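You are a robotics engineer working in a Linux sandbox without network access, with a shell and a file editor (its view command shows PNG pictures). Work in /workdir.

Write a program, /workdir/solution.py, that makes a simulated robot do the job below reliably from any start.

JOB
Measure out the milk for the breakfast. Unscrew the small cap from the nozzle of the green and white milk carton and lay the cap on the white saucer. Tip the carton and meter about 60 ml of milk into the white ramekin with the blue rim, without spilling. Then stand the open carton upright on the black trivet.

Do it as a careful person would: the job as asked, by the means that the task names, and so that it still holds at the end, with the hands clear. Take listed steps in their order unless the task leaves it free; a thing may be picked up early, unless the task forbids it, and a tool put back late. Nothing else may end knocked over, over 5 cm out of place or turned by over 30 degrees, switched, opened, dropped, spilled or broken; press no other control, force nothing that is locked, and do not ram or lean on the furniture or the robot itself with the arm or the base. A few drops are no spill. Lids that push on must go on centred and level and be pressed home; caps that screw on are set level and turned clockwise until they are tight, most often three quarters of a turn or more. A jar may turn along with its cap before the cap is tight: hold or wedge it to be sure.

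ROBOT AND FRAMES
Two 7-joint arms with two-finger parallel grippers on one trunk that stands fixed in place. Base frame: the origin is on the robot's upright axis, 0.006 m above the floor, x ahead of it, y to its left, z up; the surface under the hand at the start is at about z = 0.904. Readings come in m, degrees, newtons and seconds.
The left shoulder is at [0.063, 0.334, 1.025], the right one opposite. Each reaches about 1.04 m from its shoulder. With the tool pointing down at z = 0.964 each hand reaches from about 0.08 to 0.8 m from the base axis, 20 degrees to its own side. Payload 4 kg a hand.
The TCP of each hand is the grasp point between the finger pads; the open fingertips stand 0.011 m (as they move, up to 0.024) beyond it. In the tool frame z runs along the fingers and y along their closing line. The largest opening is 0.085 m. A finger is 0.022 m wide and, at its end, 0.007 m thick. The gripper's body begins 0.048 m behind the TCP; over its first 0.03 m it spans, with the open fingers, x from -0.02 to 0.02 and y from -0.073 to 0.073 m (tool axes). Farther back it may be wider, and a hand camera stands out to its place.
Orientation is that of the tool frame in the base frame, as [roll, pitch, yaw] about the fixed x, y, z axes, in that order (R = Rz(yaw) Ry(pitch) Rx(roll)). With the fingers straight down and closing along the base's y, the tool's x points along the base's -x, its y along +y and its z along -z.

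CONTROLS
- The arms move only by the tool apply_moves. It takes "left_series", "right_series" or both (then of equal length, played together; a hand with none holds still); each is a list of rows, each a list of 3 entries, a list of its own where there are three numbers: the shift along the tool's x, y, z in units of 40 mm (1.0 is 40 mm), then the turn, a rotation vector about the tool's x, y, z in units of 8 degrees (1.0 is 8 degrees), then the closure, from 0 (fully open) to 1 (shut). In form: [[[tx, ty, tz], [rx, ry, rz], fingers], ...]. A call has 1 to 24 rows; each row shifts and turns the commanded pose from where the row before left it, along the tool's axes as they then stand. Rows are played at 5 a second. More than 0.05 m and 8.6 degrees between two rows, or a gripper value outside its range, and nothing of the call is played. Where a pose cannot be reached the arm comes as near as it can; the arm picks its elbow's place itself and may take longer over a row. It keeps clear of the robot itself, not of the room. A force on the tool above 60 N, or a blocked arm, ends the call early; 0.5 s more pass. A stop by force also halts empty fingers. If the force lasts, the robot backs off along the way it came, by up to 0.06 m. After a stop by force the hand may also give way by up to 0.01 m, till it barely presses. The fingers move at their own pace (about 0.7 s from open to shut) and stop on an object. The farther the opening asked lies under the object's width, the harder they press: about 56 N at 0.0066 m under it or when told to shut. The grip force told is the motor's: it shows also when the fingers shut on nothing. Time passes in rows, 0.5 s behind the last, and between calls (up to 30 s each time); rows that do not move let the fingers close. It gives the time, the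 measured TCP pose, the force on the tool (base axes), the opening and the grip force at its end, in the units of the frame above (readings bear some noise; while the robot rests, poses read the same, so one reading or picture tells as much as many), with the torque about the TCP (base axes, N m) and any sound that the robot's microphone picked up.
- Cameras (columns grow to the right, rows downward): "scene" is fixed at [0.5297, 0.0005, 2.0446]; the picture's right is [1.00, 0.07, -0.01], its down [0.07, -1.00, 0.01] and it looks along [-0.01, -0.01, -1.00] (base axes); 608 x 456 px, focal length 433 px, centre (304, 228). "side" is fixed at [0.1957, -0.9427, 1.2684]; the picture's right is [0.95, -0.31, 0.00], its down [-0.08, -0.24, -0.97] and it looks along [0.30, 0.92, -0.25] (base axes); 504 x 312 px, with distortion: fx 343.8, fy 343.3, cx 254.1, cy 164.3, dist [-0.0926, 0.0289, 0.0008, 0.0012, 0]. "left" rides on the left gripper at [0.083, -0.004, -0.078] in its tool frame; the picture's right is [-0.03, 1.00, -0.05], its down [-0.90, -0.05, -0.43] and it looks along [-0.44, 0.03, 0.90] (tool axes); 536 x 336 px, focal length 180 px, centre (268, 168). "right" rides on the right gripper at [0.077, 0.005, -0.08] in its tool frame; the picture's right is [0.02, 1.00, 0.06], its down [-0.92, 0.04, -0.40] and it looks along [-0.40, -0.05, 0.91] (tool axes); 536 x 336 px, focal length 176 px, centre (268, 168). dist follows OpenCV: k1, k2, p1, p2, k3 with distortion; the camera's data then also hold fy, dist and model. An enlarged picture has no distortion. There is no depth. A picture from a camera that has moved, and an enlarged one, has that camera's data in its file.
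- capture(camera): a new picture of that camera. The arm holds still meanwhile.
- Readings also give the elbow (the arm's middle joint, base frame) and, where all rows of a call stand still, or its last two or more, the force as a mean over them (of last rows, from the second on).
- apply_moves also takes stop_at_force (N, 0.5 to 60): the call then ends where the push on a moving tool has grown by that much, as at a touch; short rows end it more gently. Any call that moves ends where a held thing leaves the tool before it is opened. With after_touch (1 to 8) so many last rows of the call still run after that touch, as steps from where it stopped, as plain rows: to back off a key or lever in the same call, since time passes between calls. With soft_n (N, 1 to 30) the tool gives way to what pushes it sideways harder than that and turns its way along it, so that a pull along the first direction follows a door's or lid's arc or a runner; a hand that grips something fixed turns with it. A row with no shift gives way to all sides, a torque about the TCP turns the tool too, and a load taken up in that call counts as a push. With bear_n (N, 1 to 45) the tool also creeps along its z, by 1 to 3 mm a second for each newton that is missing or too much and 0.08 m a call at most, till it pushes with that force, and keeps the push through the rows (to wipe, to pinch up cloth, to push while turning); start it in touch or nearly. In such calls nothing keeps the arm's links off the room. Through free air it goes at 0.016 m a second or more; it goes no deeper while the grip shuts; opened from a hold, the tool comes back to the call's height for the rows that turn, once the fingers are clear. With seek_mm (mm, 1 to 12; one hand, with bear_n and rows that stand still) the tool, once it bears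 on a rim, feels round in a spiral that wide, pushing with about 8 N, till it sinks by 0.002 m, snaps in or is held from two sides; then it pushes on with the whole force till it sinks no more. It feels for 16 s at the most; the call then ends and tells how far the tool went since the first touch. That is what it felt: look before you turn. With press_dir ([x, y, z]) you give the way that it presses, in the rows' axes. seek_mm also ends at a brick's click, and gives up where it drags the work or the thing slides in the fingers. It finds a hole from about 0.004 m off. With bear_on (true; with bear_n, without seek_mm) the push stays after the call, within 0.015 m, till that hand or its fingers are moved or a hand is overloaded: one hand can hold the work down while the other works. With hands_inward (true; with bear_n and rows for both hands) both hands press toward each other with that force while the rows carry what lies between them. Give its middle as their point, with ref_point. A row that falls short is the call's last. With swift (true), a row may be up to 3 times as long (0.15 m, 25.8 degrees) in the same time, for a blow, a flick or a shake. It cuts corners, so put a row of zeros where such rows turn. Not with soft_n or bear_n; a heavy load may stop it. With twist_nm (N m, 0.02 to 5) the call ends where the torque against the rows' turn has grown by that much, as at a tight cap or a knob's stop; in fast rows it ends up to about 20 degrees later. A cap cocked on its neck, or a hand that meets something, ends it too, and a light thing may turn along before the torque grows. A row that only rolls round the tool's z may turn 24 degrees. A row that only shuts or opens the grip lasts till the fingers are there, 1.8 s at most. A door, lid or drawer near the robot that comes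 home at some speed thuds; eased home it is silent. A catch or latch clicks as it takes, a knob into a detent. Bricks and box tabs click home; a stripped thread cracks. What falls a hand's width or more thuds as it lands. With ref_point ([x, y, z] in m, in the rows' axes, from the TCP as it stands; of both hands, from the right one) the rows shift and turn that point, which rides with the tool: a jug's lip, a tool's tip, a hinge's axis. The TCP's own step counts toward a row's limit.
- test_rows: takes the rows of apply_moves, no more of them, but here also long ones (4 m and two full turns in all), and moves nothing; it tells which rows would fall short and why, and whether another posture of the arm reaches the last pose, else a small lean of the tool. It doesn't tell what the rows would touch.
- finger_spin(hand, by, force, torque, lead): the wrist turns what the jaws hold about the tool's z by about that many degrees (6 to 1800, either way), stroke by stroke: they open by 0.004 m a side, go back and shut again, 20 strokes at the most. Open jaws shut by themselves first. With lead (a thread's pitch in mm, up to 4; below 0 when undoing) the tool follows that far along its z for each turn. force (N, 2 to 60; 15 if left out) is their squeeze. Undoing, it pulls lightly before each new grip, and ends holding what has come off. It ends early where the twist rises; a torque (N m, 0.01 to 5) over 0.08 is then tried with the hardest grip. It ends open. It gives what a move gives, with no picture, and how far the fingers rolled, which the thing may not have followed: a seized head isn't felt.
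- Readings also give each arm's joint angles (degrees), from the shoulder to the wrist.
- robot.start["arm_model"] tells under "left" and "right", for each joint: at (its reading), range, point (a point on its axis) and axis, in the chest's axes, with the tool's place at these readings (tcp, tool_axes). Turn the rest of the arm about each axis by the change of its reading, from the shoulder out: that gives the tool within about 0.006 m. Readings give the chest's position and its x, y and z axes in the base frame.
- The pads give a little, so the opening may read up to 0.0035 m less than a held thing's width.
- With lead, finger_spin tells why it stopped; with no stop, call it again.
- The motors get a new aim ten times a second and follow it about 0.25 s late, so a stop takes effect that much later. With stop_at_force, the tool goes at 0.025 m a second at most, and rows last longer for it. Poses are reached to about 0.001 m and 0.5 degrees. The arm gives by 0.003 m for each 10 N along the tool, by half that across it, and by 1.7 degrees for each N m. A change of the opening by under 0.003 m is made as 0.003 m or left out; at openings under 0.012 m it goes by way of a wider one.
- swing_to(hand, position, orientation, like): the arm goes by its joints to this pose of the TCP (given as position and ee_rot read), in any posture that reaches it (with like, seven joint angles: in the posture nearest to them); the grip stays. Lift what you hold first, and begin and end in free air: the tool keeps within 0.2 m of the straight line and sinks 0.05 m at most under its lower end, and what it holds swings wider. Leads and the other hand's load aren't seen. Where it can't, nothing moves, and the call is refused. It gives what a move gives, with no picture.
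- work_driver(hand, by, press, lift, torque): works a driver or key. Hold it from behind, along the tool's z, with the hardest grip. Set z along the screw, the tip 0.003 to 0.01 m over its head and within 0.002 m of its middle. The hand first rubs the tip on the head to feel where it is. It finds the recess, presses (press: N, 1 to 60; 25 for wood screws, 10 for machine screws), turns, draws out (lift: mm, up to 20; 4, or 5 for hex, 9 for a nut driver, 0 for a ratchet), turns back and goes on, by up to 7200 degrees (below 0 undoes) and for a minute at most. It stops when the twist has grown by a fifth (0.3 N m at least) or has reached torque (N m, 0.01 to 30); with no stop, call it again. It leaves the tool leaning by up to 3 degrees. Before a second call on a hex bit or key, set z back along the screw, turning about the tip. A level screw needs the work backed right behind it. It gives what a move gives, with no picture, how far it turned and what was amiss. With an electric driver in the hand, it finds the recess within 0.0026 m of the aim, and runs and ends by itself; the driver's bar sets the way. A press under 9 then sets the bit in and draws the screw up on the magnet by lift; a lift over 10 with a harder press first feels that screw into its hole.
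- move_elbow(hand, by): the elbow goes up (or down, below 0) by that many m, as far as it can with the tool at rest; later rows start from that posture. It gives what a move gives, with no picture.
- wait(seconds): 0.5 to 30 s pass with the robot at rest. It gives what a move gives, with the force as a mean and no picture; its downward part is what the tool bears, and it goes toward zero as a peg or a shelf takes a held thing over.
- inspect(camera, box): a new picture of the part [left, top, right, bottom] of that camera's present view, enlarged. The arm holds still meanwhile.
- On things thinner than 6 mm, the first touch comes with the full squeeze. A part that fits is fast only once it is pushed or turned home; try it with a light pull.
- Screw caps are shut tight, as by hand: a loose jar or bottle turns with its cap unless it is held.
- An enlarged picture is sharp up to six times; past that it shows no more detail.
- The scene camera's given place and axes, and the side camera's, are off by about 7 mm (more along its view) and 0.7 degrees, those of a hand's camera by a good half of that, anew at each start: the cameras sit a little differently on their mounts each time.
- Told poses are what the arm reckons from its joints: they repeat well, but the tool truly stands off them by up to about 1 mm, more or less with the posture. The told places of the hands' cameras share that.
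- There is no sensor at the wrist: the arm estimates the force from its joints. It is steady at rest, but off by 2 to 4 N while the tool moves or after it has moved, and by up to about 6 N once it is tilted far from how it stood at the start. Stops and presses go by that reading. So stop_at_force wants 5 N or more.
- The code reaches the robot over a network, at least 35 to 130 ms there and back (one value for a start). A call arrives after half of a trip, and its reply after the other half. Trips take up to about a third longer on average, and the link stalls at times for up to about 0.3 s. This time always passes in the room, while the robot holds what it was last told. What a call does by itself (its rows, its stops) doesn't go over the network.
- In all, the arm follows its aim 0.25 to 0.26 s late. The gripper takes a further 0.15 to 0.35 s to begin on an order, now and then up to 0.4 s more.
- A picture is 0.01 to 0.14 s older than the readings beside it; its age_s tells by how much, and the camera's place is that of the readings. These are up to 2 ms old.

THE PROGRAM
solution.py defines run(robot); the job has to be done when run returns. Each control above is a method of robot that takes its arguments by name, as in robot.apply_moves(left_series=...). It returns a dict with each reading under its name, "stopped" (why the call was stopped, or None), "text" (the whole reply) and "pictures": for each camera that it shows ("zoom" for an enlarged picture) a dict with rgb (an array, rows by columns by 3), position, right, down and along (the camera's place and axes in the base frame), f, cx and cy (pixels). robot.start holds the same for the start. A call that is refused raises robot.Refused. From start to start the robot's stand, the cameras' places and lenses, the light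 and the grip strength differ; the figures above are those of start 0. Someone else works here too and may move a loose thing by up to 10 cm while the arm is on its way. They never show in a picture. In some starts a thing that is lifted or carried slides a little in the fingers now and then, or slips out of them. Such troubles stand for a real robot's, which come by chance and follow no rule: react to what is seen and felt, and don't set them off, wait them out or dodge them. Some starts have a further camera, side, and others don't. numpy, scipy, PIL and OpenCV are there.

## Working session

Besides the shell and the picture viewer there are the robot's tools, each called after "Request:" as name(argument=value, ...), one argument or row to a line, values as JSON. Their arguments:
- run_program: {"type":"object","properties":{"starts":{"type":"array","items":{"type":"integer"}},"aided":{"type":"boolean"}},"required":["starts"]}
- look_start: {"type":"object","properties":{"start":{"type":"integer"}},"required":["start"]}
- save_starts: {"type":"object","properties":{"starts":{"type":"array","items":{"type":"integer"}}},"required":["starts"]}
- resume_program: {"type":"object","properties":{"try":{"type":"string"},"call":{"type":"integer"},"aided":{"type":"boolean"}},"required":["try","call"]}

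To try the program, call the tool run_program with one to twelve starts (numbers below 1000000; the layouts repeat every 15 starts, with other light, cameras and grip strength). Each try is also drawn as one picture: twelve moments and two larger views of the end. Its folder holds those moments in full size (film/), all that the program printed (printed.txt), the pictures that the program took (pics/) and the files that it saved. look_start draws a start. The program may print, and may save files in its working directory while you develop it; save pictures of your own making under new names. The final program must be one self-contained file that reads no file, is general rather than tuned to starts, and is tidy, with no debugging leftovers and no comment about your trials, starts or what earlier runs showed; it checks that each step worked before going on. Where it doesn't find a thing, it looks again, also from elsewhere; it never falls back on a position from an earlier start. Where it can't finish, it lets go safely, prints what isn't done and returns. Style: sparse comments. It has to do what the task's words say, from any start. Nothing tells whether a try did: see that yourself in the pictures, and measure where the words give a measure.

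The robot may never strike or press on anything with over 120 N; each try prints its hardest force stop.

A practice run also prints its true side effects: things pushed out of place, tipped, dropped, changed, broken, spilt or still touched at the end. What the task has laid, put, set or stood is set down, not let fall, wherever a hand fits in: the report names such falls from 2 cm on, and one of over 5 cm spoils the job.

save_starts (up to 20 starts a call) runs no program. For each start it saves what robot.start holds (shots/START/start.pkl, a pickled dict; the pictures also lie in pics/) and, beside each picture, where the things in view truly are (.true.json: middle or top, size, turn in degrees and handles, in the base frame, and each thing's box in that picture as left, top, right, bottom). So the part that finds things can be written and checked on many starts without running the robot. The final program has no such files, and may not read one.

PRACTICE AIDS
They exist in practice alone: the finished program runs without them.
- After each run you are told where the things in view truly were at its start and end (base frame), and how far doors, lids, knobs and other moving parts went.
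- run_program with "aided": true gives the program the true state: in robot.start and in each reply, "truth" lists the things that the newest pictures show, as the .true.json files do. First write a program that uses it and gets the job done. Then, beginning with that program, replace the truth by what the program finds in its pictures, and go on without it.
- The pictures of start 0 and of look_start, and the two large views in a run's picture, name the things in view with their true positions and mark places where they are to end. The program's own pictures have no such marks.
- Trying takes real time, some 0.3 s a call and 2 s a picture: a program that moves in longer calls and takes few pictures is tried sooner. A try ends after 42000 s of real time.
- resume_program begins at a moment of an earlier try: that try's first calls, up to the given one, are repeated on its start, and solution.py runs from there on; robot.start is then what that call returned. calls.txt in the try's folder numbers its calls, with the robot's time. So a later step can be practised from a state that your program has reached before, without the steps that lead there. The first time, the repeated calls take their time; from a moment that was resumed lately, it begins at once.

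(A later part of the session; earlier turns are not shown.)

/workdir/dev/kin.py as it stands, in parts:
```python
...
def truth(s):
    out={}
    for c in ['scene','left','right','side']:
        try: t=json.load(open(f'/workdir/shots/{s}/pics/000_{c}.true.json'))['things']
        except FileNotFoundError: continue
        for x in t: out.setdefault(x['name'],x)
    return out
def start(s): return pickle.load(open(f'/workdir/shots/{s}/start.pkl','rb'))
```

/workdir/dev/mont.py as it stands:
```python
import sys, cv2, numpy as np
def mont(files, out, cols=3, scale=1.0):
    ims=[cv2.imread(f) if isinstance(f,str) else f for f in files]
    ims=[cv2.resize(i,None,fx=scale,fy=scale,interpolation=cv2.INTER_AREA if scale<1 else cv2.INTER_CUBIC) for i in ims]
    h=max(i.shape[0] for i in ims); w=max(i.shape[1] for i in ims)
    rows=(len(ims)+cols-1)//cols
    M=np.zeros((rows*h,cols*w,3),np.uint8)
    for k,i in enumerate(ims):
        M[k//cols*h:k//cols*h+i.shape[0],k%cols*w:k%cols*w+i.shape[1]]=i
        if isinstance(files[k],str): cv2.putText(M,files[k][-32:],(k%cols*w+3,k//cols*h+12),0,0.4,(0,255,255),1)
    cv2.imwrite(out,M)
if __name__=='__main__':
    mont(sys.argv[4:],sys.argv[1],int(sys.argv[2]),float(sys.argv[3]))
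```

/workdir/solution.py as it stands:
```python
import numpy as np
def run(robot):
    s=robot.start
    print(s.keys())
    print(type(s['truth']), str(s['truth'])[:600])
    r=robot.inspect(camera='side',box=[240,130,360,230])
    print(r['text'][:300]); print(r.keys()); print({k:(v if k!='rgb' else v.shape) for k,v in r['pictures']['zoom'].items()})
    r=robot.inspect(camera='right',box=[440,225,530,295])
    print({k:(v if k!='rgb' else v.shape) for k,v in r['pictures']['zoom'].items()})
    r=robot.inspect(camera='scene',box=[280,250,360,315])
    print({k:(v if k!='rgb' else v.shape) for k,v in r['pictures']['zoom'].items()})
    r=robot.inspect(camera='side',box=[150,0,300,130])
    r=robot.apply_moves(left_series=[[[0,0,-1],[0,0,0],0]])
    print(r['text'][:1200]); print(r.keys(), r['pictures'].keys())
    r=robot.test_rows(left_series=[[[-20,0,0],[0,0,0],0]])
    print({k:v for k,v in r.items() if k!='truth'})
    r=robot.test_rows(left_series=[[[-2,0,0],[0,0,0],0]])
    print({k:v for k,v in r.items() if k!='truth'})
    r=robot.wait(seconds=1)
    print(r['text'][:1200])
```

```bash
cd /workdir; cat > dev/lib0.py <<'E'
import numpy as np, pickle
from scipy.spatial.transform import Rotation as Rot
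np.set_printoptions(suppress=True,precision=4,linewidth=200)
def tool(yaw,pitch,roll=0):
    base=np.array([[0,0,1],[0,1,0],[-1,0,0.]])
    return Rot.from_euler('ZY',[yaw,pitch],degrees=True).as_matrix()@base@Rot.from_euler('z',roll,degrees=True).as_matrix()
def turn(axis,deg): return Rot.from_rotvec(np.array(axis,float)*np.radians(deg)).as_matrix()
class Rig:
    def __init__(s,robot):
        s.robot=robot; s.r=robot.start; s.grip={'left':0,'right':0}; s.log=[]
    def pose(s,h):
        return np.array(s.r[h+'_position']),Rot.from_euler('xyz',s.r[h+'_ee_rot'],degrees=True).as_matrix()
    def show(s,h,tag=''):
        r=s.r; print(tag,h,'t',r['time'],r[h+'_position'],r[h+'_ee_rot'],'F',r.get(h+'_mean force',r[h+'_contact_force']),'M',r[h+'_moment'],'w',r[h+'_gripper_width'],r[h+'_grasp_force'],'q',np.round(r[h+'_joint angles']).astype(int),r['stopped'] or '')
    def rows(s,h,poses):
        p0,R0=s.pose(h); out=[]
        for p,R in poses:
            out.append([(R0.T@(p-p0)/0.04).tolist(),(Rot.from_matrix(R0.T@R).as_rotvec(degrees=True)/8).tolist(),s.grip[h]]); p0,R0=p,R
        return out
    def play(s,h,poses,**kw):
        for i in range(0,len(poses),24):
            s.r=s.robot.apply_moves(**{h+'_series':s.rows(h,poses[i:i+24])},**kw)
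            if s.r['stopped']: break
    def move(s,h,p,R=None,step=0.035,dstep=7,tag='move',**kw):
        p0,R0=s.pose(h); R=R0 if R is None else R; p=np.array(p,float)
        rv=Rot.from_matrix(R@R0.T).as_rotvec()
        n=int(max(np.linalg.norm(p-p0)/step,np.degrees(np.linalg.norm(rv))/dstep))+1
        s.play(h,[(p0+(p-p0)*k/n,Rot.from_rotvec(rv*k/n).as_matrix()@R0) for k in range(1,n+1)],**kw)
        s.show(h,tag+' err %.4f'%np.linalg.norm(s.pose(h)[0]-p))
    def swing(s,h,p,R,like=None):
        kw={'like':like} if like else {}
        s.r=s.robot.swing_to(hand=h,position=[float(x) for x in p],orientation=Rot.from_matrix(R).as_euler('xyz',degrees=True).tolist(),**kw); s.show(h,'swing')
    def jaws(s,h,w):
        s.grip[h]=float(np.clip(1-w/0.085,0,1))
        s.r=s.robot.apply_moves(**{h+'_series':[[[0,0,0],[0,0,0],s.grip[h]]]*3}); s.show(h,'jaws %.4f'%w)
    def pic(s,cam,box=None,tag=''):
        r=s.robot.inspect(camera=cam,box=[int(b) for b in box]) if box is not None else s.robot.capture(camera=cam)
        p=r['pictures']['zoom' if box is not None else cam]
        s.truth={t['name']:t for t in r.get('truth',[])}
        s.log.append((tag,cam,{k:v for k,v in s.r.items() if k not in('pictures','truth','text')},s.truth))
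        pickle.dump(s.log,open('log.pkl','wb'))
        print('pic',len(s.log),cam,tag)
        return p
    def zoom(s,cam,P,size,tag=''):
        c=s.cam(cam); d=np.array(P)-c['position']; z=d@c['along']
        u=c['cx']+c['f']*(d@c['right'])/z; v=c['cy']+c['f']*(d@c['down'])/z; h=c['f']*size/z/2*np.linalg.norm(d)/z
        H,W=c['rgb'].shape[:2]
        return s.pic(cam,[max(0,u-h),max(0,v-h),min(W,u+h),min(H,v+h)],tag)
    def cam(s,cam):
        if not hasattr(s,'c0'): s.c0={}
        if cam not in s.c0:
            c=s.pic(cam,tag='calib'); s.c0[cam]=(c,s.pose(cam) if cam in('left','right') else None)
        c,P=s.c0[cam]
        if P is None: return c
        p,R=s.pose(cam); D=R@P[1].T
        return dict(c,position=p+D@(c['position']-P[0]),right=D@c['right'],down=D@c['down'],along=D@c['along'])
E
cat dev/lib0.py > solution.py; cat >> solution.py <<'E'
def run(robot):
    g=Rig(robot); T={t['name']:t for t in robot.start['truth']}
    C=T['shelf stable milk carton']; c=np.array(C['centre']); yaw=C['yaw']; z0=C['foot_top_z'][0]
    cap=np.r_[c[:2],T['lid']['foot_top_z'][1]]
    Rr=tool(90,90)
    g.move('right',cap+[0,-0.02,0.10],Rr)
    g.pic('right'); g.zoom('right',cap,0.12)
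    g.swing('left',[0.45,0.05,z0+0.27],tool(-10,0,180),like=[60,20,0,110,-60,-60,30])
    g.pic('left')
    G=tool(yaw,0,180); p=np.r_[c[:2],z0+0.112]-0.006*G[:,2]
    g.move('left',p-0.1*G[:,2]+[0,0,0.03],G)
    g.pic('left')
    g.move('left',p-0.07*G[:,2],G)
    g.move('left',p,G,step=0.015)
    g.pic('left')
    for w in (0.07,0.064,0.0605):
        g.jaws('left',w)
    g.pic('left'); g.zoom('side',cap,0.5)
    print(g.truth['shelf stable milk carton'],g.truth['lid'])
    cap=np.r_[g.truth['lid']['centre'][:2],cap[2]]
    g.jaws('right',0.045)
    g.move('right',cap+[0,0,0.05],Rr)
    g.zoom('right',cap,0.1)
    g.move('right',cap+[0,0,0.016],Rr,step=0.01,stop_at_force=8)
    g.zoom('right',cap,0.08); g.zoom('left',cap,0.06); g.zoom('side',cap,0.12)
E
```

```text
(no output)
```

Request:
run_program(
  starts=[0],
  aided=true,
)

```text
start 0: the program ran to its end; ended at 26 s after 25 calls; force stops 0; side effects: milk is still touched; picture: runs/003_start0/film.png
truly, at the start (base frame, m): shelf stable milk carton middle [0.583, -0.146, 0.998], turned 4.0 degrees; blue-rimmed ramekin middle [0.658, 0.253, 0.935], turned 33.0 degrees; trivet middle [0.517, -0.341, 0.912], turned -15.0 degrees; sifter lid middle [0.394, 0.217, 0.953], turned 18.0 degrees; lid middle [0.583, -0.146, 1.09], turned 4.0 degrees; breakfast bowl middle [0.41, 0.016, 0.937], turned 4.0 degrees; cinnamon shaker middle [0.394, 0.217, 0.927], turned 18.0 degrees; quarter-cup measure middle [0.527, 0.098, 0.915], turned 148.0 degrees; spoon middle [0.432, -0.107, 0.912], turned 25.0 degrees; half-cup measure middle [0.514, 0.221, 0.92], turned -139.0 degrees; eggshell middle [0.468, 0.294, 0.917], turned 7.0 degrees; small plastic cup middle [0.607, 0.154, 0.922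], turned 43.0 degrees; glass measuring jug middle [0.349, 0.41, 0.951], turned 18.0 degrees; eggshell middle [0.526, 0.368, 0.926], turned -31.0 degrees
truly, at the end (base frame, m): shelf stable milk carton middle [0.586, -0.145, 0.998], turned 4.0 degrees; blue-rimmed ramekin middle [0.658, 0.253, 0.935], turned 33.0 degrees; trivet middle [0.517, -0.341, 0.912], turned -15.0 degrees; lid middle [0.586, -0.145, 1.09], turned 4.0 degrees; spoon middle [0.432, -0.107, 0.912], turned 25.0 degrees; breakfast bowl middle [0.41, 0.016, 0.937], turned 4.0 degrees; quarter-cup measure middle [0.527, 0.098, 0.915], turned 148.0 degrees; pantry cupboard drawer middle [0.56, -0.057, 0.771], slid to 0.0 (shut 0.0, open 0.445); saucer middle [0.789, -0.017, 0.914], turned 14.0 degrees; small plastic cup middle [0.607, 0.154, 0.922], turned 43.0 degrees; bag of trail mix middle [0.775, -0.417, 0.999], turned 33.0 degrees; half-cup measure middle [0.514, 0.221, 0.92], turned -139.0 degrees; sifter lid middle [0.394, 0.217, 0.953], turned 18.0 degrees; cinnamon shaker middle [0.394, 0.217, 0.927], turned 18.0 degrees
truly, parts that move: pantry cupboard drawer slides from 0 (shut) to 445 (open) mm: 0 at the start, 0 to 0 on the way, 0 at the end
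move err 0.1225 right t 1.9 [0.4738, -0.2215, 1.1973] [-179.8, 0.3, -135.3] F [1.2, 1.7, 1.4] M [-0.45, -0.01, 0.09] w 0.0853 0.0 q [154 -39  82  60  45 118 175] 
pic 1 right 
pic 2 right calib
pic 3 right 
swing left t 12.1 [0.4498, 0.0503, 1.1741] [-14.4, -90.0, -175.6] F [0.5, 1.7, 3.0] M [0.23, 0.45, -0.31] w 0.0853 0.0 q [ 48  12 -24 137 -63 -79  31] 
pic 4 left 
move err 0.0005 left t 14.1 [0.4774, -0.1538, 1.0458] [-128.9, -89.9, -46.9] F [-1.4, 1.9, 2.3] M [-0.02, 0.48, -0.34] w 0.0853 0.1 q [ 66  53 -20  91 -74 -98  40] 
pic 5 left 
move err 0.0008 left t 15.2 [0.5078, -0.1516, 1.0164] [-136.8, -90.0, -39.3] F [-1.9, 2.2, 2.3] M [-0.03, 0.36, -0.31] w 0.0853 0.0 q [ 63  56 -19  90 -71 -95  38] 
move err 0.0004 left t 16.9 [0.5767, -0.1464, 1.0158] [-142.7, -89.8, -33.4] F [-1.4, 1.3, 3.0] M [-0.15, 0.47, -0.22] w 0.0853 0.0 q [ 58  57 -17  86 -66 -89  40] 
pic 6 left 
jaws 0.0700 left t 18.5 [0.5765, -0.1461, 1.0155] [-32.1, -90.0, -144.0] F [-2.27, 1.26, 1.98] M [0.01, 0.39, -0.17] w 0.0705 0.0 q [ 58  57 -17  86 -66 -89  40] 
jaws 0.0640 left t 20.1 [0.576, -0.1465, 1.0158] [148.7, -90.0, 35.2] F [-2.9, 1.34, 2.19] M [0.04, 0.38, -0.27] w 0.0651 4.0 q [ 58  57 -17  86 -66 -89  40] 
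jaws 0.0605 left t 21.6 [0.5763, -0.1464, 1.0159] [-31.5, -89.9, -144.7] F [-2.77, 1.67, 2.21] M [0.05, 0.28, -0.28] w 0.0629 19.7 q [ 58  57 -17  86 -66 -89  40] 
pic 7 left 
pic 8 side calib
pic 9 side 
{'name': 'shelf stable milk carton', 'centre': [0.585, -0.145, 0.998], 'size': [0.09, 0.061, 0.188], 'yaw': 5.0, 'tilt': 0, 'foot_top_z': [0.904, 1.092]} {'name': 'lid', 'centre': [0.585, -0.145, 1.09], 'size': [0.027, 0.027, 0.011], 'yaw': 5.0, 'tilt': 0, 'foot_top_z': [1.084, 1.095]}
jaws 0.0450 right t 23.6 [0.4737, -0.2219, 1.1976] [-179.9, 0.2, -135.3] F [0.38, 0.62, 0.16] M [0.02, -0.11, -0.1] w 0.0451 0.2 q [154 -39  82  60  45 118 175] 
move err 0.1424 right t 24.4 [0.4748, -0.2196, 1.1957] [-180.0, 0.2, -134.8] F [1.9, -0.1, 2.0] M [-0.12, 0.0, 0.09] w 0.0451 0.2 q [154 -39  82  60  45 117 176] 
pic 10 right 
move err 0.1541 right t 25.2 [0.477, -0.2184, 1.1929] [-179.6, 0.6, -133.8] F [1.1, 0.4, 1.6] M [-0.16, -0.07, 0.01] w 0.0451 0.0 q [154 -40  80  61  46 118 175] 
pic 11 right 
pic 12 left calib
pic 13 left 
pic 14 side
```

```bash
cd /workdir; ls runs/003_start0/pics/*.png | tr '\n' ' '; P=runs/003_start0/pics; python3 dev/mont.py dev/m1.png 3 1 $P/004_left.png $P/005_left.png $P/006_left.png $P/007_left.png $P/009_zoom.png $P/013_zoom.png
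```

```text
runs/003_start0/pics/000_left.png runs/003_start0/pics/000_right.png runs/003_start0/pics/000_scene.png runs/003_start0/pics/000_side.png runs/003_start0/pics/002_right.png runs/003_start0/pics/003_right.png runs/003_start0/pics/004_zoom.png runs/003_start0/pics/007_left.png runs/003_start0/pics/009_left.png runs/003_start0/pics/012_left.png runs/003_start0/pics/017_left.png runs/003_start0/pics/018_side.png runs/003_start0/pics/019_zoom.png runs/003_start0/pics/023_zoom.png runs/003_start0/pics/025_zoom.png runs/003_start0/pics/026_left.png runs/003_start0/pics/027_zoom.png runs/003_start0/pics/028_zoom.png [ WARN:0@0.007] global loadsave.cpp:275 findDecoder imread_('runs/003_start0/pics/004_left.png'): can't open/read file: check file path/integrity
[ WARN:0@0.007] global loadsave.cpp:275 findDecoder imread_('runs/003_start0/pics/005_left.png'): can't open/read file: check file path/integrity
[ WARN:0@0.007] global loadsave.cpp:275 findDecoder imread_('runs/003_start0/pics/006_left.png'): can't open/read file: check file path/integrity
[ WARN:0@0.012] global loadsave.cpp:275 findDecoder imread_('runs/003_start0/pics/009_zoom.png'): can't open/read file: check file path/integrity
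[ WARN:0@0.012] global loadsave.cpp:275 findDecoder imread_('runs/003_start0/pics/013_zoom.png'): can't open/read file: check file path/integrity
Traceback (most recent call last):
  File "/workdir/dev/mont.py", line 13, in <module>
    mont(sys.argv[4:],sys.argv[1],int(sys.argv[2]),float(sys.argv[3]))
    ~~~~^^^^^^^^^^^^^^^^^^^^^^^^^^^^^^^^^^^^^^^^^^^^^^^^^^^^^^^^^^^^^^
  File "/workdir/dev/mont.py", line 4, in mont
    ims=[cv2.resize(i,None,fx=scale,fy=scale,interpolation=cv2.INTER_AREA if scale<1 else cv2.INTER_CUBIC) for i in ims]
         ~~~~~~~~~~^^^^^^^^^^^^^^^^^^^^^^^^^^^^^^^^^^^^^^^^^^^^^^^^^^^^^^^^^^^^^^^^^^^^^^^^^^^^^^^^^^^^^^^
cv2.error: OpenCV(4.12.0) /io/opencv/modules/imgproc/src/resize.cpp:4208: error: (-215:Assertion failed) !ssize.empty() in function 'resize'
```

View /workdir/dev/m1.png

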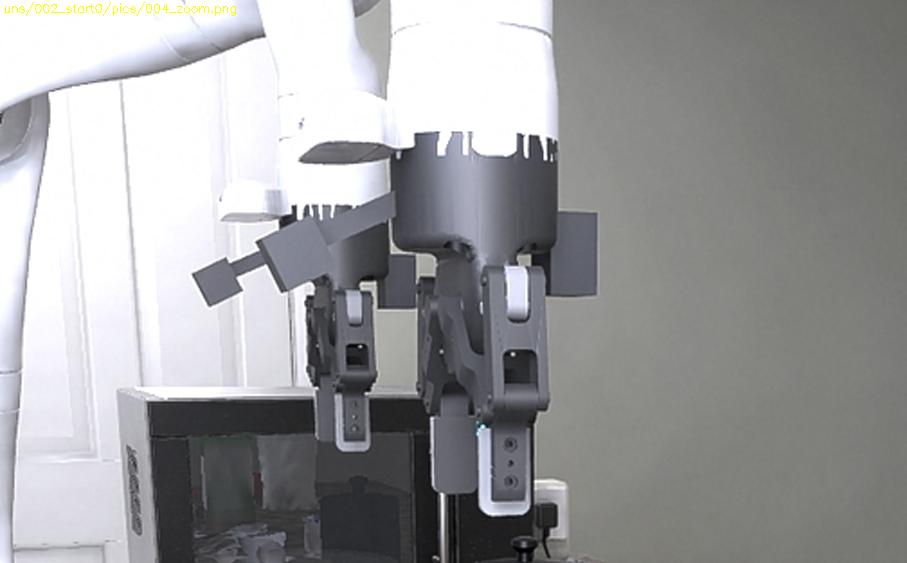

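```bash
cd /workdir; P=runs/003_start0/pics; python3 dev/mont.py dev/m1.png 3 0.9 $P/007_left.png $P/009_left.png $P/012_left.png $P/017_left.png $P/019_zoom.png $P/027_zoom.png
```

```text
(no output)
```

View /workdir/dev/m1.png

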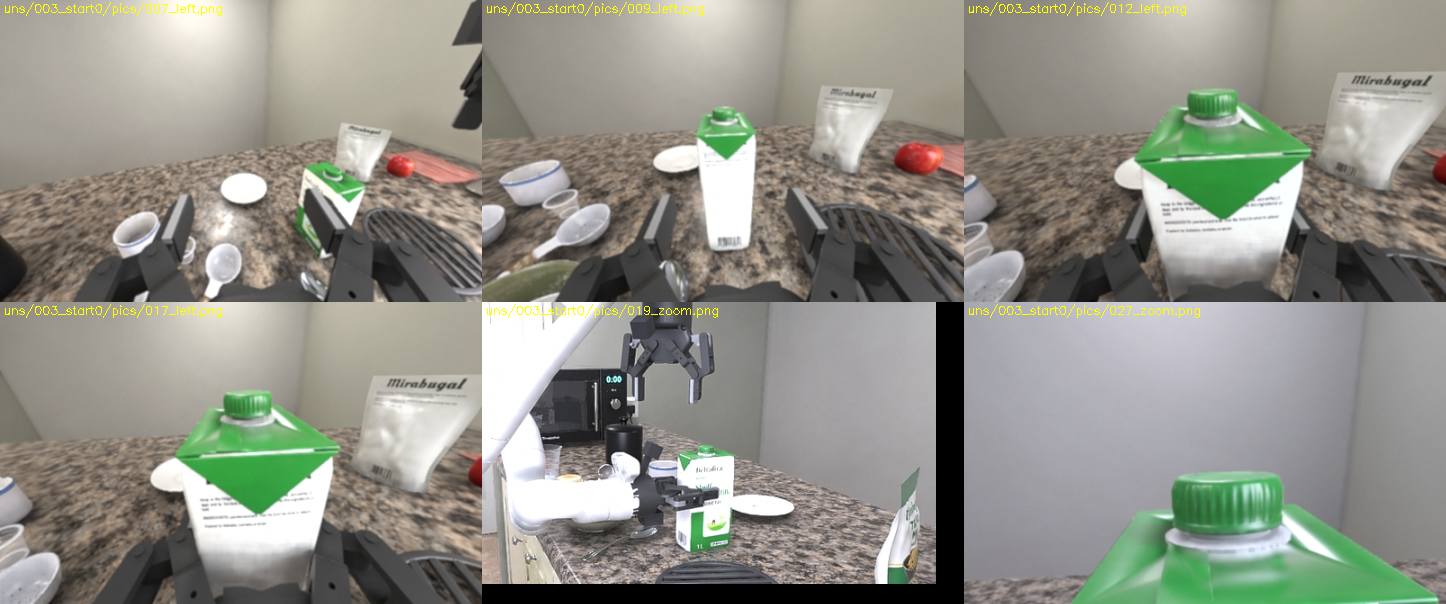

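```bash
cd /workdir; sed -i '1a import warnings; warnings.simplefilter("ignore")' dev/lib0.py; cat dev/lib0.py > solution.py; cat >> solution.py <<'E'
def run(robot):
    g=Rig(robot); T={t['name']:t for t in robot.start['truth']}
    C=T['shelf stable milk carton']; c=np.array(C['centre']); yaw=C['yaw']; z0=C['foot_top_z'][0]
    cap=np.r_[c[:2],T['lid']['foot_top_z'][1]]
    Rr=tool(-240,90)
    g.move('right',[0.45,-0.3,1.18],tool(-120,90))
    g.move('right',cap+[0,-0.02,0.07],Rr)
    g.zoom('right',cap,0.12)
    g.swing('left',[0.45,0.05,z0+0.27],tool(-10,0,180),like=[60,20,0,110,-60,-60,30])
    G=tool(yaw,0,180); p=np.r_[c[:2],z0+0.112]-0.016*G[:,2]
    g.move('left',p-0.1*G[:,2]+[0,0,0.03],G)
    g.move('left',p-0.07*G[:,2],G)
    g.move('left',p,G,step=0.015)
    for w in (0.068,0.063,0.0595):
        g.jaws('left',w)
    g.pic('left')
    print(g.truth['shelf stable milk carton'],g.truth['lid'])
    cap=np.r_[g.truth['lid']['centre'][:2],cap[2]]
    g.jaws('right',0.04)
    g.move('right',cap+[0,0,0.05],Rr)
    g.zoom('right',cap,0.1)
    g.move('right',cap+[0,0,0.014],Rr,step=0.01,stop_at_force=8)
    g.zoom('right',cap,0.08); g.zoom('left',cap,0.06); g.zoom('side',cap+[0,0,.05],0.25)
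    g.r=robot.finger_spin(hand='right',by=-900,force=20,torque=1.5,lead=-3)
    print(g.r['text']); g.show('right'); g.show('left')
    g.zoom('right',cap,0.08); g.zoom('left',cap,0.06); g.zoom('side',cap+[0,0,.05],0.25)
    print(g.truth['shelf stable milk carton'],g.truth['lid'])
E
```

```text
(no output)
```

Request:
run_program(
  starts=[0],
  aided=true,
)

```text
start 0: the program ran to its end; ended at 61 s after 25 calls; force stops 0; side effects: milk is still touched; milk/cap is still touched; picture: runs/004_start0/film.png
truly, at the start (base frame, m): shelf stable milk carton middle [0.583, -0.146, 0.998], turned 4.0 degrees; blue-rimmed ramekin middle [0.658, 0.253, 0.935], turned 33.0 degrees; trivet middle [0.517, -0.341, 0.912], turned -15.0 degrees; sifter lid middle [0.394, 0.217, 0.953], turned 18.0 degrees; lid middle [0.583, -0.146, 1.09], turned 4.0 degrees; breakfast bowl middle [0.41, 0.016, 0.937], turned 4.0 degrees; cinnamon shaker middle [0.394, 0.217, 0.927], turned 18.0 degrees; quarter-cup measure middle [0.527, 0.098, 0.915], turned 148.0 degrees; spoon middle [0.432, -0.107, 0.912], turned 25.0 degrees; half-cup measure middle [0.514, 0.221, 0.92], turned -139.0 degrees; eggshell middle [0.468, 0.294, 0.917], turned 7.0 degrees; small plastic cup middle [0.607, 0.154, 0.922], turned 43.0 degrees; glass measuring jug middle [0.349, 0.41, 0.951], turned 18.0 degrees; eggshell middle [0.526, 0.368, 0.926], turned -31.0 degrees
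truly, at the end (base frame, m): shelf stable milk carton middle [0.583, -0.146, 0.998], turned 4.0 degrees; blue-rimmed ramekin middle [0.658, 0.253, 0.935], turned 33.0 degrees; trivet middle [0.517, -0.341, 0.912], turned -15.0 degrees; lid middle [0.583, -0.145, 1.099], turned 84.0 degrees; spoon middle [0.432, -0.107, 0.912], turned 25.0 degrees; breakfast bowl middle [0.41, 0.016, 0.937], turned 4.0 degrees; quarter-cup measure middle [0.527, 0.098, 0.915], turned 148.0 degrees; pantry cupboard drawer middle [0.56, -0.057, 0.771], slid to 0.0 (shut 0.0, open 0.445); saucer middle [0.789, -0.017, 0.914], turned 14.0 degrees; small plastic cup middle [0.607, 0.154, 0.922], turned 43.0 degrees; bag of trail mix middle [0.775, -0.417, 0.999], turned 33.0 degrees; half-cup measure middle [0.514, 0.221, 0.92], turned -139.0 degrees; sifter lid middle [0.394, 0.217, 0.953], turned 18.0 degrees; cinnamon shaker middle [0.394, 0.217, 0.927], turned 18.0 degrees
truly, parts that move: pantry cupboard drawer slides from 0 (shut) to 445 (open) mm: 0 at the start, 0 to 0 on the way, 0 at the end
, -89.9, 20.2] F [-1.34, 3.29, 1.95] M [-0.04, 0.31, -0.53] w 0.0599 3.5 q [ 58  57 -17  87 -67 -90  40] 
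pic 3 left 
{'name': 'shelf stable milk carton', 'centre': [0.583, -0.146, 0.998], 'size': [0.09, 0.061, 0.188], 'yaw': 4.0, 'tilt': 0, 'foot_top_z': [0.904, 1.092]} {'name': 'lid', 'centre': [0.583, -0.146, 1.09], 'size': [0.027, 0.027, 0.011], 'yaw': 4.0, 'tilt': 0, 'foot_top_z': [1.084, 1.095]}
jaws 0.0400 right t 29.4 [0.5783, -0.1718, 1.1646] [-179.5, 0.2, -56.6] F [2.08, 1.34, 0.52] M [-0.29, 0.03, -0.11] w 0.0405 0.1 q [175 -46 102  36  53 118 -93] 
move err 0.0216 right t 30.1 [0.5791, -0.1637, 1.1568] [-179.4, 0.2, -57.9] F [0.1, 0.7, 0.1] M [-0.13, -0.16, 0.0] w 0.0405 0.0 q [175 -47  98  38  56 117 -97] 
pic 4 right 
move err 0.0011 right t 32.8 [0.5829, -0.1471, 1.1091] [-179.8, -0.5, -60.0] F [0.8, -0.2, 1.2] M [0.01, 0.04, 0.22] w 0.0405 0.2 q [ 173  -50   98   48   54  111 -104] 
pic 5 right 
pic 6 left calib
pic 7 left 
pic 8 side calib
pic 9 side 
time: 60.7
left_position: [0.5668, -0.1474, 1.0161]
left_ee_rot: [-177.2, -89.9, 1.1]
left_contact_force: [-1.8, 2.5, 1.4]
left_moment: [0.06, 0.37, -0.47]
left_gripper_width: 0.0599
left_grasp_force: 3.6
left_joint angles: [58.4, 56.7, -17.1, 87.0, -67.2, -89.6, 39.7]
left_elbow: [0.249, 0.034, 1.2571]
right_position: [0.5834, -0.1456, 1.1184]
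right_ee_rot: [179.9, 0.0, -160.1]
right_contact_force: [0.8, 1.2, 0.0]
right_moment: [-0.04, -0.09, -0.1]
right_gripper_width: 0.0273
right_grasp_force: 56.0
right_joint angles: [174.7, -52.3, 90.5, 44.3, 61.3, 115.6, 154.4]
right_elbow: [0.389, -0.3492, 1.2871]
chest position: [0.0002, 0.0001, 1.0249]
chest axes: [[1.0, 0.0, 0.0], [0.0, 1.0, 0.0], [0.0, 0.0, 1.0]]
fingers rolled: -440.0
strokes: 3
stopped: it has come off its thread and is still held
 right t 60.7 [0.5834, -0.1456, 1.1184] [179.9, 0.0, -160.1] F [0.8, 1.2, 0.0] M [-0.04, -0.09, -0.1] w 0.0273 56.0 q [175 -52  90  44  61 116 154] it has come off its thread and is still held
 left t 60.7 [0.5668, -0.1474, 1.0161] [-177.2, -89.9, 1.1] F [-1.8, 2.5, 1.4] M [0.06, 0.37, -0.47] w 0.0599 3.6 q [ 58  57 -17  87 -67 -90  40] it has come off its thread and is still held
pic 10 right 
pic 11 left 
pic 12 side 
{'name': 'shelf stable milk carton', 'centre': [0.583, -0.146, 0.998], 'size': [0.09, 0.061, 0.188], 'yaw': 4.0, 'tilt': 0, 'foot_top_z': [0.904, 1.092]} {'name': 'lid', 'centre': [0.583, -0.145, 1.099], 'size': [0.027, 0.027, 0.011], 'yaw': 84.0, 'tilt': 1, 'foot_top_z': [1.093, 1.105]}
```

```bash
cd /workdir; head -14 runs/004_start0/printed.txt; P=runs/004_start0/pics; python3 dev/mont.py dev/m1.png 4 0.7 $(ls $P/*zoom.png)
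```

```text
move err 0.0007 right t 4.2 [0.4502, -0.2998, 1.1794] [-179.9, 0.0, 60.0] F [1.5, 0.4, 0.7] M [-0.04, 0.16, -0.01] w 0.0853 0.1 q [142 -15 124  71  13 100  46] 
move err 0.0080 right t 8.5 [0.5785, -0.1726, 1.1646] [-179.6, 0.2, -56.7] F [0.9, -0.4, -0.3] M [0.06, 0.05, -0.05] w 0.0853 0.1 q [175 -46 102  36  53 118 -93] 
pic 1 right calib
pic 2 right 
swing left t 18.5 [0.4502, 0.0506, 1.1737] [-66.0, -89.8, -124.2] F [-1.1, 1.5, 2.3] M [0.1, 0.29, -0.12] w 0.0853 0.1 q [ 48  12 -24 137 -63 -79  31] 
move err 0.0009 left t 20.5 [0.4673, -0.1549, 1.0463] [-178.1, -89.9, 2.5] F [-1.3, 1.1, 1.5] M [-0.03, 0.34, -0.12] w 0.0853 0.2 q [ 67  53 -21  91 -75 -99  40] 
move err 0.0007 left t 21.5 [0.4971, -0.1524, 1.0165] [11.1, -89.8, 172.7] F [-1.1, 1.1, 1.3] M [0.12, 0.3, -0.2] w 0.0853 0.2 q [ 64  56 -20  91 -71 -97  37] 
move err 0.0003 left t 23.0 [0.5672, -0.1472, 1.0158] [-174.5, -89.9, -1.6] F [-1.3, 3.2, 1.8] M [-0.04, 0.31, -0.56] w 0.0853 0.1 q [ 58  57 -17  87 -67 -90  40] 
jaws 0.0680 left t 24.8 [0.5671, -0.1471, 1.0161] [178.2, -89.9, 5.8] F [-1.23, 3.1, 1.99] M [-0.04, 0.34, -0.56] w 0.0683 0.1 q [ 58  57 -17  87 -67 -90  40] 
jaws 0.0630 left t 26.4 [0.5671, -0.1471, 1.0162] [178.1, -89.9, 5.8] F [-1.23, 3.12, 1.99] M [-0.04, 0.33, -0.55] w 0.0632 0.1 q [ 58  57 -17  87 -67 -90  40] 
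jaws 0.0595 left t 27.5 [0.567, -0.1469, 1.0162] [163.8, -89.9, 20.2] F [-1.34, 3.29, 1.95] M [-0.04, 0.31, -0.53] w 0.0599 3.5 q [ 58  57 -17  87 -67 -90  40] 
pic 3 left 
{'name': 'shelf stable milk carton', 'centre': [0.583, -0.146, 0.998], 'size': [0.09, 0.061, 0.188], 'yaw': 4.0, 'tilt': 0, 'foot_top_z': [0.904, 1.092]} {'name': 'lid', 'centre': [0.583, -0.146, 1.09], 'size': [0.027, 0.027, 0.011], 'yaw': 4.0, 'tilt': 0, 'foot_top_z': [1.084, 1.095]}
jaws 0.0400 right t 29.4 [0.5783, -0.1718, 1.1646] [-179.5, 0.2, -56.6] F [2.08, 1.34, 0.52] M [-0.29, 0.03, -0.11] w 0.0405 0.1 q [175 -46 102  36  53 118 -93] 
```

View /workdir/dev/m1.png

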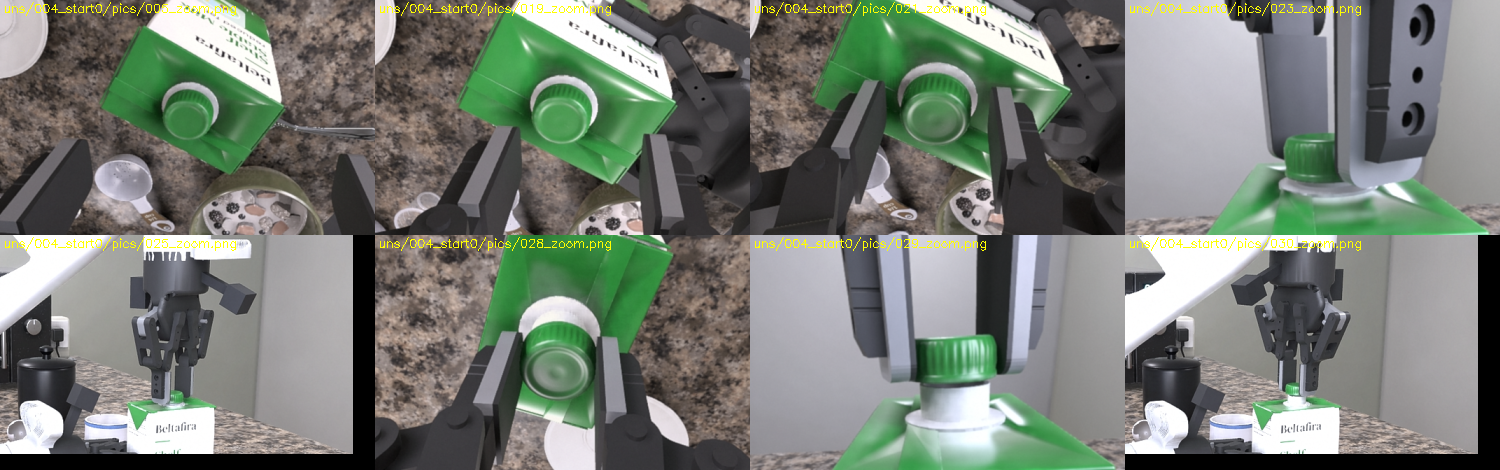

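```bash
cd /workdir; cat > dev/part1.py <<'E'
def first(g,robot,saucer=None):
    T={t['name']:t for t in robot.start['truth']}
    C=T['shelf stable milk carton']; c=np.array(C['centre']); yaw=C['yaw']; z0=C['foot_top_z'][0]
    cap=np.r_[c[:2],T['lid']['foot_top_z'][1]]
    Rr=tool(-240,90)
    g.swing('right',cap+[-0.02,-0.04,0.07],Rr,like=[15,35,0,45,0,100,-70])
    g.swing('left',[0.45,0.05,z0+0.27],tool(-10,0,180),like=[60,20,0,110,-60,-60,30])
    G=tool(yaw,0,180); p=np.r_[c[:2],z0+0.108]-0.014*G[:,2]
    g.move('left',p-0.1*G[:,2]+[0,0,0.03],G)
    g.move('left',p-0.07*G[:,2],G)
    g.move('left',p,G,step=0.015)
    for w in (0.064,0.0575):
        g.jaws('left',w)
    g.cam('left')
    print(g.truth['shelf stable milk carton'],g.truth['lid'])
    cap=np.r_[g.truth['lid']['centre'][:2],cap[2]]
    g.jaws('right',0.04)
    g.move('right',cap+[0,0,0.04],Rr)
    g.move('right',cap+[0,0,0.014],Rr,step=0.01,stop_at_force=8)
    g.r=robot.finger_spin(hand='right',by=-900,force=20,torque=1.5,lead=-3)
    print(g.r['text'].split('\n')[-3:]); g.show('right'); g.show('left')
    g.move('right',g.pose('right')[0]+[0,0,0.025])
    g.move('right',[0.45,-0.4,1.17],tool(0,90))
    return T,z0
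E
cat dev/lib0.py dev/part1.py > solution.py; cat >> solution.py <<'E'
def run(robot):
    g=Rig(robot)
    T,z0=first(g,robot)
    p,G=g.pose('left')
    noz=np.array([0.188-0.108,0,0.014])
    g.zoom('left',p+G@noz,0.06)
    g.move('left',p+[0,0,0.02],step=0.01); g.r=robot.wait(seconds=2); g.show('left')
    r=np.array(T['blue-rimmed ramekin']['centre'])
    G=tool(0,0,180)
    g.move('left',p+[0,0,0.08],step=0.02)
    g.move('left',[r[0]-0.014,r[1]-0.15,z0+0.19],G,step=0.025)
    g.pic('left'); print(g.truth['shelf stable milk carton'])
    ph=np.radians(15); d=np.array([np.sin(ph),np.cos(ph),0]); ax=np.cross([0,0,1],d)
    corners=np.array([[x,y,z] for x in(-.045,.045) for y in(-.03,.03) for z in(-.188,-.018)])
    def pose(a):
        D=turn(ax,a); R=D@G
        cz=(corners@D.T)[:,2]
        h=max(0.05-cz[0::2].min(),0.074-cz[1::2].min())
        lip=D@(d*0.010)
        n=np.r_[r[:2]-0.012*d[:2]-lip[:2],z0+h]
        return n-R@noz,R,h+lip[2]-0.062
    g.move('left',*pose(20)[:2],step=0.02,dstep=3)
    for a in (30,40,50,56,62,66,70,74,78,82,86):
        p,R,h=pose(a)
        g.move('left',p,R,step=0.01,dstep=1,tag='a %d h %.3f'%(a,h))
        g.zoom('left',r+[0,0,0.045],0.15,tag=a)
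        g.r=robot.wait(seconds=2); g.show('left')
        print([l for l in g.r['text'].split('\n') if 'sound' in l], g.truth['shelf stable milk carton'],g.truth['blue-rimmed ramekin'])
    g.move('left',*pose(60)[:2],step=0.02,dstep=5)
    g.move('left',*pose(30)[:2],step=0.02,dstep=5)
    g.zoom('left',r,0.12,tag=a)
    g.zoom('scene',r,0.12,tag=a)
E
```

```text
(no output)
```

Request:
run_program(
  starts=[0],
  aided=true,
)

```text
start 0: the program crashed; ended at 81 s after 24 calls; force stops 0; side effects: milk is still touched; picture: runs/005_start0/film.png
truly, at the start (base frame, m): shelf stable milk carton middle [0.583, -0.146, 0.998], turned 4.0 degrees; blue-rimmed ramekin middle [0.658, 0.253, 0.935], turned 33.0 degrees; trivet middle [0.517, -0.341, 0.912], turned -15.0 degrees; sifter lid middle [0.394, 0.217, 0.953], turned 18.0 degrees; lid middle [0.583, -0.146, 1.09], turned 4.0 degrees; breakfast bowl middle [0.41, 0.016, 0.937], turned 4.0 degrees; cinnamon shaker middle [0.394, 0.217, 0.927], turned 18.0 degrees; quarter-cup measure middle [0.527, 0.098, 0.915], turned 148.0 degrees; spoon middle [0.432, -0.107, 0.912], turned 25.0 degrees; half-cup measure middle [0.514, 0.221, 0.92], turned -139.0 degrees; eggshell middle [0.468, 0.294, 0.917], turned 7.0 degrees; small plastic cup middle [0.607, 0.154, 0.922], turned 43.0 degrees; glass measuring jug middle [0.349, 0.41, 0.951], turned 18.0 degrees; eggshell middle [0.526, 0.368, 0.926], turned -31.0 degrees
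truly, at the end (base frame, m): 
truly, parts that move: pantry cupboard drawer slides from 0 (shut) to 445 (open) mm: 0 at the start, 0 to 0 on the way, 0 at the end
.03, -0.28] w 0.0273 55.8 q [  5  40 -42  42  26 104 158] it has come off its thread and is still held
 left t 62.3 [0.5689, -0.1469, 1.0115] [47.5, -90.0, 136.5] F [-1.9, 3.1, 0.5] M [0.04, 0.14, -0.55] w 0.0591 10.4 q [ 58  57 -17  87 -67 -90  39] it has come off its thread and is still held
move err 0.0005 right t 63.6 [0.5824, -0.1468, 1.1438] [-179.8, 0.2, -169.9] F [1.4, 0.5, 0.8] M [-0.06, 0.05, -0.07] w 0.04 0.1 q [  7  41 -41  35  27 109 159] 
move err 0.0005 right t 66.0 [0.4501, -0.4005, 1.1699] [179.7, 0.4, -179.7] F [-0.4, 0.1, 1.0] M [0.03, -0.12, 0.0] w 0.04 0.0 q [-48  19 -57  70  16  99 176] 
pic 2 left 
move err 0.0004 left t 67.2 [0.5686, -0.1471, 1.0314] [-144.5, -89.8, -31.5] F [-1.0, 2.6, -1.6] M [-0.03, 0.24, -0.53] w 0.0591 10.5 q [ 58  55 -17  87 -68 -89  42] 
 left t 69.8 [0.5686, -0.1472, 1.0314] [-133.9, -89.8, -42.1] F [-0.96, 2.62, -1.4] M [-0.04, 0.26, -0.51] w 0.0591 10.1 q [ 58  55 -17  87 -68 -89  41] 
move err 0.0008 left t 71.1 [0.5693, -0.1466, 1.0908] [-145.3, -89.7, -30.7] F [-0.4, 2.3, -1.9] M [0.06, 0.32, -0.33] w 0.0591 10.0 q [ 58  49 -18  86 -69 -87  48] 
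move err 0.0013 left t 73.9 [0.6434, 0.1031, 1.0952] [-19.6, -90.0, -160.5] F [-0.9, 1.3, -2.2] M [0.1, 0.24, -0.2] w 0.0591 10.0 q [ 31  33 -12 123 -42 -75  21] 
pic 3 left 
{'name': 'shelf stable milk carton', 'centre': [0.657, 0.104, 1.082], 'size': [0.09, 0.061, 0.188], 'yaw': 0.0, 'tilt': 0, 'foot_top_z': [0.988, 1.176]}
move err 0.0008 left t 75.9 [0.6315, 0.2069, 1.0705] [104.5, -70.4, 75.4] F [-2.0, 2.1, -0.9] M [0.03, 0.32, -0.35] w 0.0591 10.1 q [ 14  29 -13 135 -26 -72  -6] 
a 30 h 0.166 err 0.0013 left t 78.7 [0.6293, 0.1941, 1.0703] [104.9, -59.7, 75.0] F [-1.6, 1.9, -1.4] M [0.2, 0.26, -0.16] w 0.0591 10.4 q [ 13  27 -16 134 -28 -67 -13] 
pic 4 left 30
 left t 81.3 [0.6287, 0.194, 1.0698] [104.9, -59.7, 75.0] F [-1.33, 1.72, -1.26] M [0.2, 0.31, -0.14] w 0.0591 10.6 q [ 13  27 -16 134 -28 -67 -13] 
Traceback (most recent call last):
  File "solution.py", line 109, in run
    print([l for l in g.r['text'].split('\n') if 'sound' in l], g.truth['shelf stable milk carton'],g.truth['blue-rimmed ramekin'])
                                                                ~~~~~~~^^^^^^^^^^^^^^^^^^^^^^^^^^^^
KeyError: 'shelf stable milk carton'
```

```bash
cd /workdir; sed -i "s/^    g.move('right',g.pose('right')\[0\]+\[0,0,0.025\])/    g.grip['right']=1-0.022\/0.085\n&/" dev/part1.py solution.py; sed -i "s/, g.truth\['shelf stable milk carton'\],g.truth\['blue-rimmed ramekin'\])/)/; s/for a in (30,40,50,56,62,66,70,74,78,82,86)/for a in (40,60,70,76,80,83,86,88,90,92,94,96)/" solution.py; grep -n "jaws 0.05" runs/005_start0/printed.txt
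```

```text
7:jaws 0.0575 left t 30.0 [0.5688, -0.1467, 1.0115] [-68.7, -90.0, -107.2] F [-1.5, 3.02, 0.69] M [0.05, 0.13, -0.47] w 0.0591 9.9 q [ 58  57 -17  87 -67 -90  39] 
```

Request:
run_program(
  starts=[0],
  aided=true,
)

```text
start 0: the program ran to its end; ended at 137 s after 62 calls; force stops 0; side effects: milk is still touched; milk/cap is still touched; picture: runs/006_start0/film.png
truly, at the start (base frame, m): shelf stable milk carton middle [0.583, -0.146, 0.998], turned 4.0 degrees; blue-rimmed ramekin middle [0.658, 0.253, 0.935], turned 33.0 degrees; trivet middle [0.517, -0.341, 0.912], turned -15.0 degrees; sifter lid middle [0.394, 0.217, 0.953], turned 18.0 degrees; lid middle [0.583, -0.146, 1.09], turned 4.0 degrees; breakfast bowl middle [0.41, 0.016, 0.937], turned 4.0 degrees; cinnamon shaker middle [0.394, 0.217, 0.927], turned 18.0 degrees; quarter-cup measure middle [0.527, 0.098, 0.915], turned 148.0 degrees; spoon middle [0.432, -0.107, 0.912], turned 25.0 degrees; half-cup measure middle [0.514, 0.221, 0.92], turned -139.0 degrees; eggshell middle [0.468, 0.294, 0.917], turned 7.0 degrees; small plastic cup middle [0.607, 0.154, 0.922], turned 43.0 degrees; glass measuring jug middle [0.349, 0.41, 0.951], turned 18.0 degrees; eggshell middle [0.526, 0.368, 0.926], turned -31.0 degrees
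truly, at the end (base frame, m): shelf stable milk carton middle [0.64, 0.188, 1.056], turned -1.0 degrees; blue-rimmed ramekin middle [0.658, 0.253, 0.935], turned 33.0 degrees; trivet middle [0.517, -0.341, 0.912], turned -15.0 degrees; lid middle [0.452, -0.4, 1.15], turned 64.0 degrees; small plastic cup middle [0.607, 0.154, 0.922], turned 43.0 degrees; half-cup measure middle [0.514, 0.221, 0.92], turned -139.0 degrees; quarter-cup measure middle [0.527, 0.098, 0.915], turned 148.0 degrees; eggshell middle [0.468, 0.294, 0.917], turned 7.0 degrees; eggshell middle [0.526, 0.368, 0.926], turned -31.0 degrees; sifter lid middle [0.394, 0.217, 0.953], turned 18.0 degrees; cinnamon shaker middle [0.394, 0.217, 0.927], turned 18.0 degrees; saucer middle [0.789, -0.017, 0.914], turned 14.0 degrees; breakfast bowl middle [0.41, 0.016, 0.937], turned 4.0 degrees; canister lid middle [0.625, 0.525, 1.038], turned 49.0 degrees; oats canister middle [0.625, 0.525, 0.963], turned 49.0 degrees; glass measuring jug middle [0.349, 0.41, 0.951], turned 18.0 degrees
truly, parts that move: pantry cupboard drawer slides from 0 (shut) to 445 (open) mm: 0 at the start, 0 to 0 on the way, 0 at the end
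[104.9, -7.1, 75.1] F [0.13, 1.78, 0.25] M [0.27, 0.51, -0.22] w 0.0591 10.5 q [ -5  33 -32 135 -15 -63 -61] 
[]
a 86 h 0.044 err 0.0007 left t 111.0 [0.6207, 0.1675, 1.0182] [104.9, -4.1, 75.0] F [0.6, 0.9, 0.3] M [0.34, 0.39, -0.21] w 0.0591 10.0 q [ -7  32 -34 135 -14 -62 -64] 
pic 10 left 86
 left t 113.6 [0.6206, 0.1673, 1.0181] [104.9, -4.1, 75.0] F [0.63, 0.82, 0.33] M [0.34, 0.38, -0.21] w 0.0591 10.6 q [ -7  32 -34 135 -14 -62 -64] 
[]
a 88 h 0.043 err 0.0004 left t 114.8 [0.6209, 0.167, 1.0204] [105.2, -1.7, 75.0] F [1.3, 1.1, 0.2] M [0.25, 0.59, -0.27] w 0.0591 10.7 q [ -8  32 -35 134 -13 -60 -66] 
pic 11 left 88
 left t 117.4 [0.621, 0.1671, 1.0201] [105.2, -1.7, 75.0] F [1.23, 1.06, 0.19] M [0.25, 0.59, -0.27] w 0.0591 10.1 q [ -8  32 -35 134 -13 -60 -66] 
[]
a 90 h 0.043 err 0.0007 left t 118.4 [0.6214, 0.167, 1.0225] [104.8, 0.1, 75.0] F [0.9, 2.0, -0.6] M [0.08, 0.42, -0.38] w 0.0591 10.5 q [-10  32 -36 135 -12 -60 -68] 
pic 12 left 90
 left t 121.0 [0.6215, 0.1672, 1.0222] [104.9, 0.0, 75.0] F [1.0, 1.9, -0.86] M [0.06, 0.42, -0.25] w 0.0591 10.6 q [-10  32 -35 134 -12 -60 -68] 
[]
a 92 h 0.042 err 0.0004 left t 122.2 [0.6211, 0.1682, 1.0248] [105.0, 1.9, 74.9] F [1.4, 1.9, -0.8] M [0.14, 0.41, -0.35] w 0.0591 10.7 q [-11  32 -36 134 -11 -59 -70] 
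pic 13 left 92
 left t 124.8 [0.6212, 0.1682, 1.0246] [105.0, 1.9, 74.9] F [1.38, 1.92, -0.94] M [0.14, 0.41, -0.35] w 0.0591 10.1 q [-11  32 -36 134 -11 -59 -70] 
[]
a 94 h 0.041 err 0.0003 left t 126.0 [0.6214, 0.1687, 1.0268] [105.0, 4.1, 74.9] F [0.8, 1.2, -0.8] M [0.12, 0.39, -0.23] w 0.0591 11.0 q [-12  32 -37 134 -10 -58 -72] 
pic 14 left 94
 left t 128.6 [0.6214, 0.1688, 1.0258] [105.0, 4.1, 74.9] F [0.96, 1.24, -0.79] M [0.18, 0.44, -0.22] w 0.0591 10.2 q [-12  32 -37 134 -10 -58 -72] 
[]
a 96 h 0.041 err 0.0004 left t 129.6 [0.6218, 0.1692, 1.0287] [104.9, 5.9, 75.0] F [0.5, 1.6, -0.2] M [0.3, 0.48, -0.39] w 0.0591 10.7 q [-14  32 -38 134 -10 -57 -74] 
pic 15 left 96
 left t 132.2 [0.6218, 0.1691, 1.0285] [104.9, 5.9, 75.0] F [0.39, 1.49, -0.09] M [0.3, 0.47, -0.38] w 0.0591 10.3 q [-14  32 -38 134 -10 -57 -74] 
[]
move err 0.0009 left t 134.3 [0.6221, 0.1719, 1.0471] [105.0, -29.9, 75.1] F [-0.9, 1.8, -0.5] M [0.11, 0.32, -0.31] w 0.0591 10.8 q [  5  27 -25 133 -26 -61 -39] 
move err 0.0007 left t 136.3 [0.6279, 0.1946, 1.0692] [105.7, -59.9, 74.6] F [-0.8, 1.3, -1.7] M [0.19, 0.31, -0.15] w 0.0591 10.2 q [ 13  26 -16 134 -29 -67 -13] 
pic 16 left 96
pic 17 scene calib
pic 18 scene 96
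```

```bash
cd /workdir; P=runs/006_start0/pics; python3 dev/mont.py dev/m1.png 4 0.72 $(ls $P/*zoom.png)
```

```text
(no output)
```

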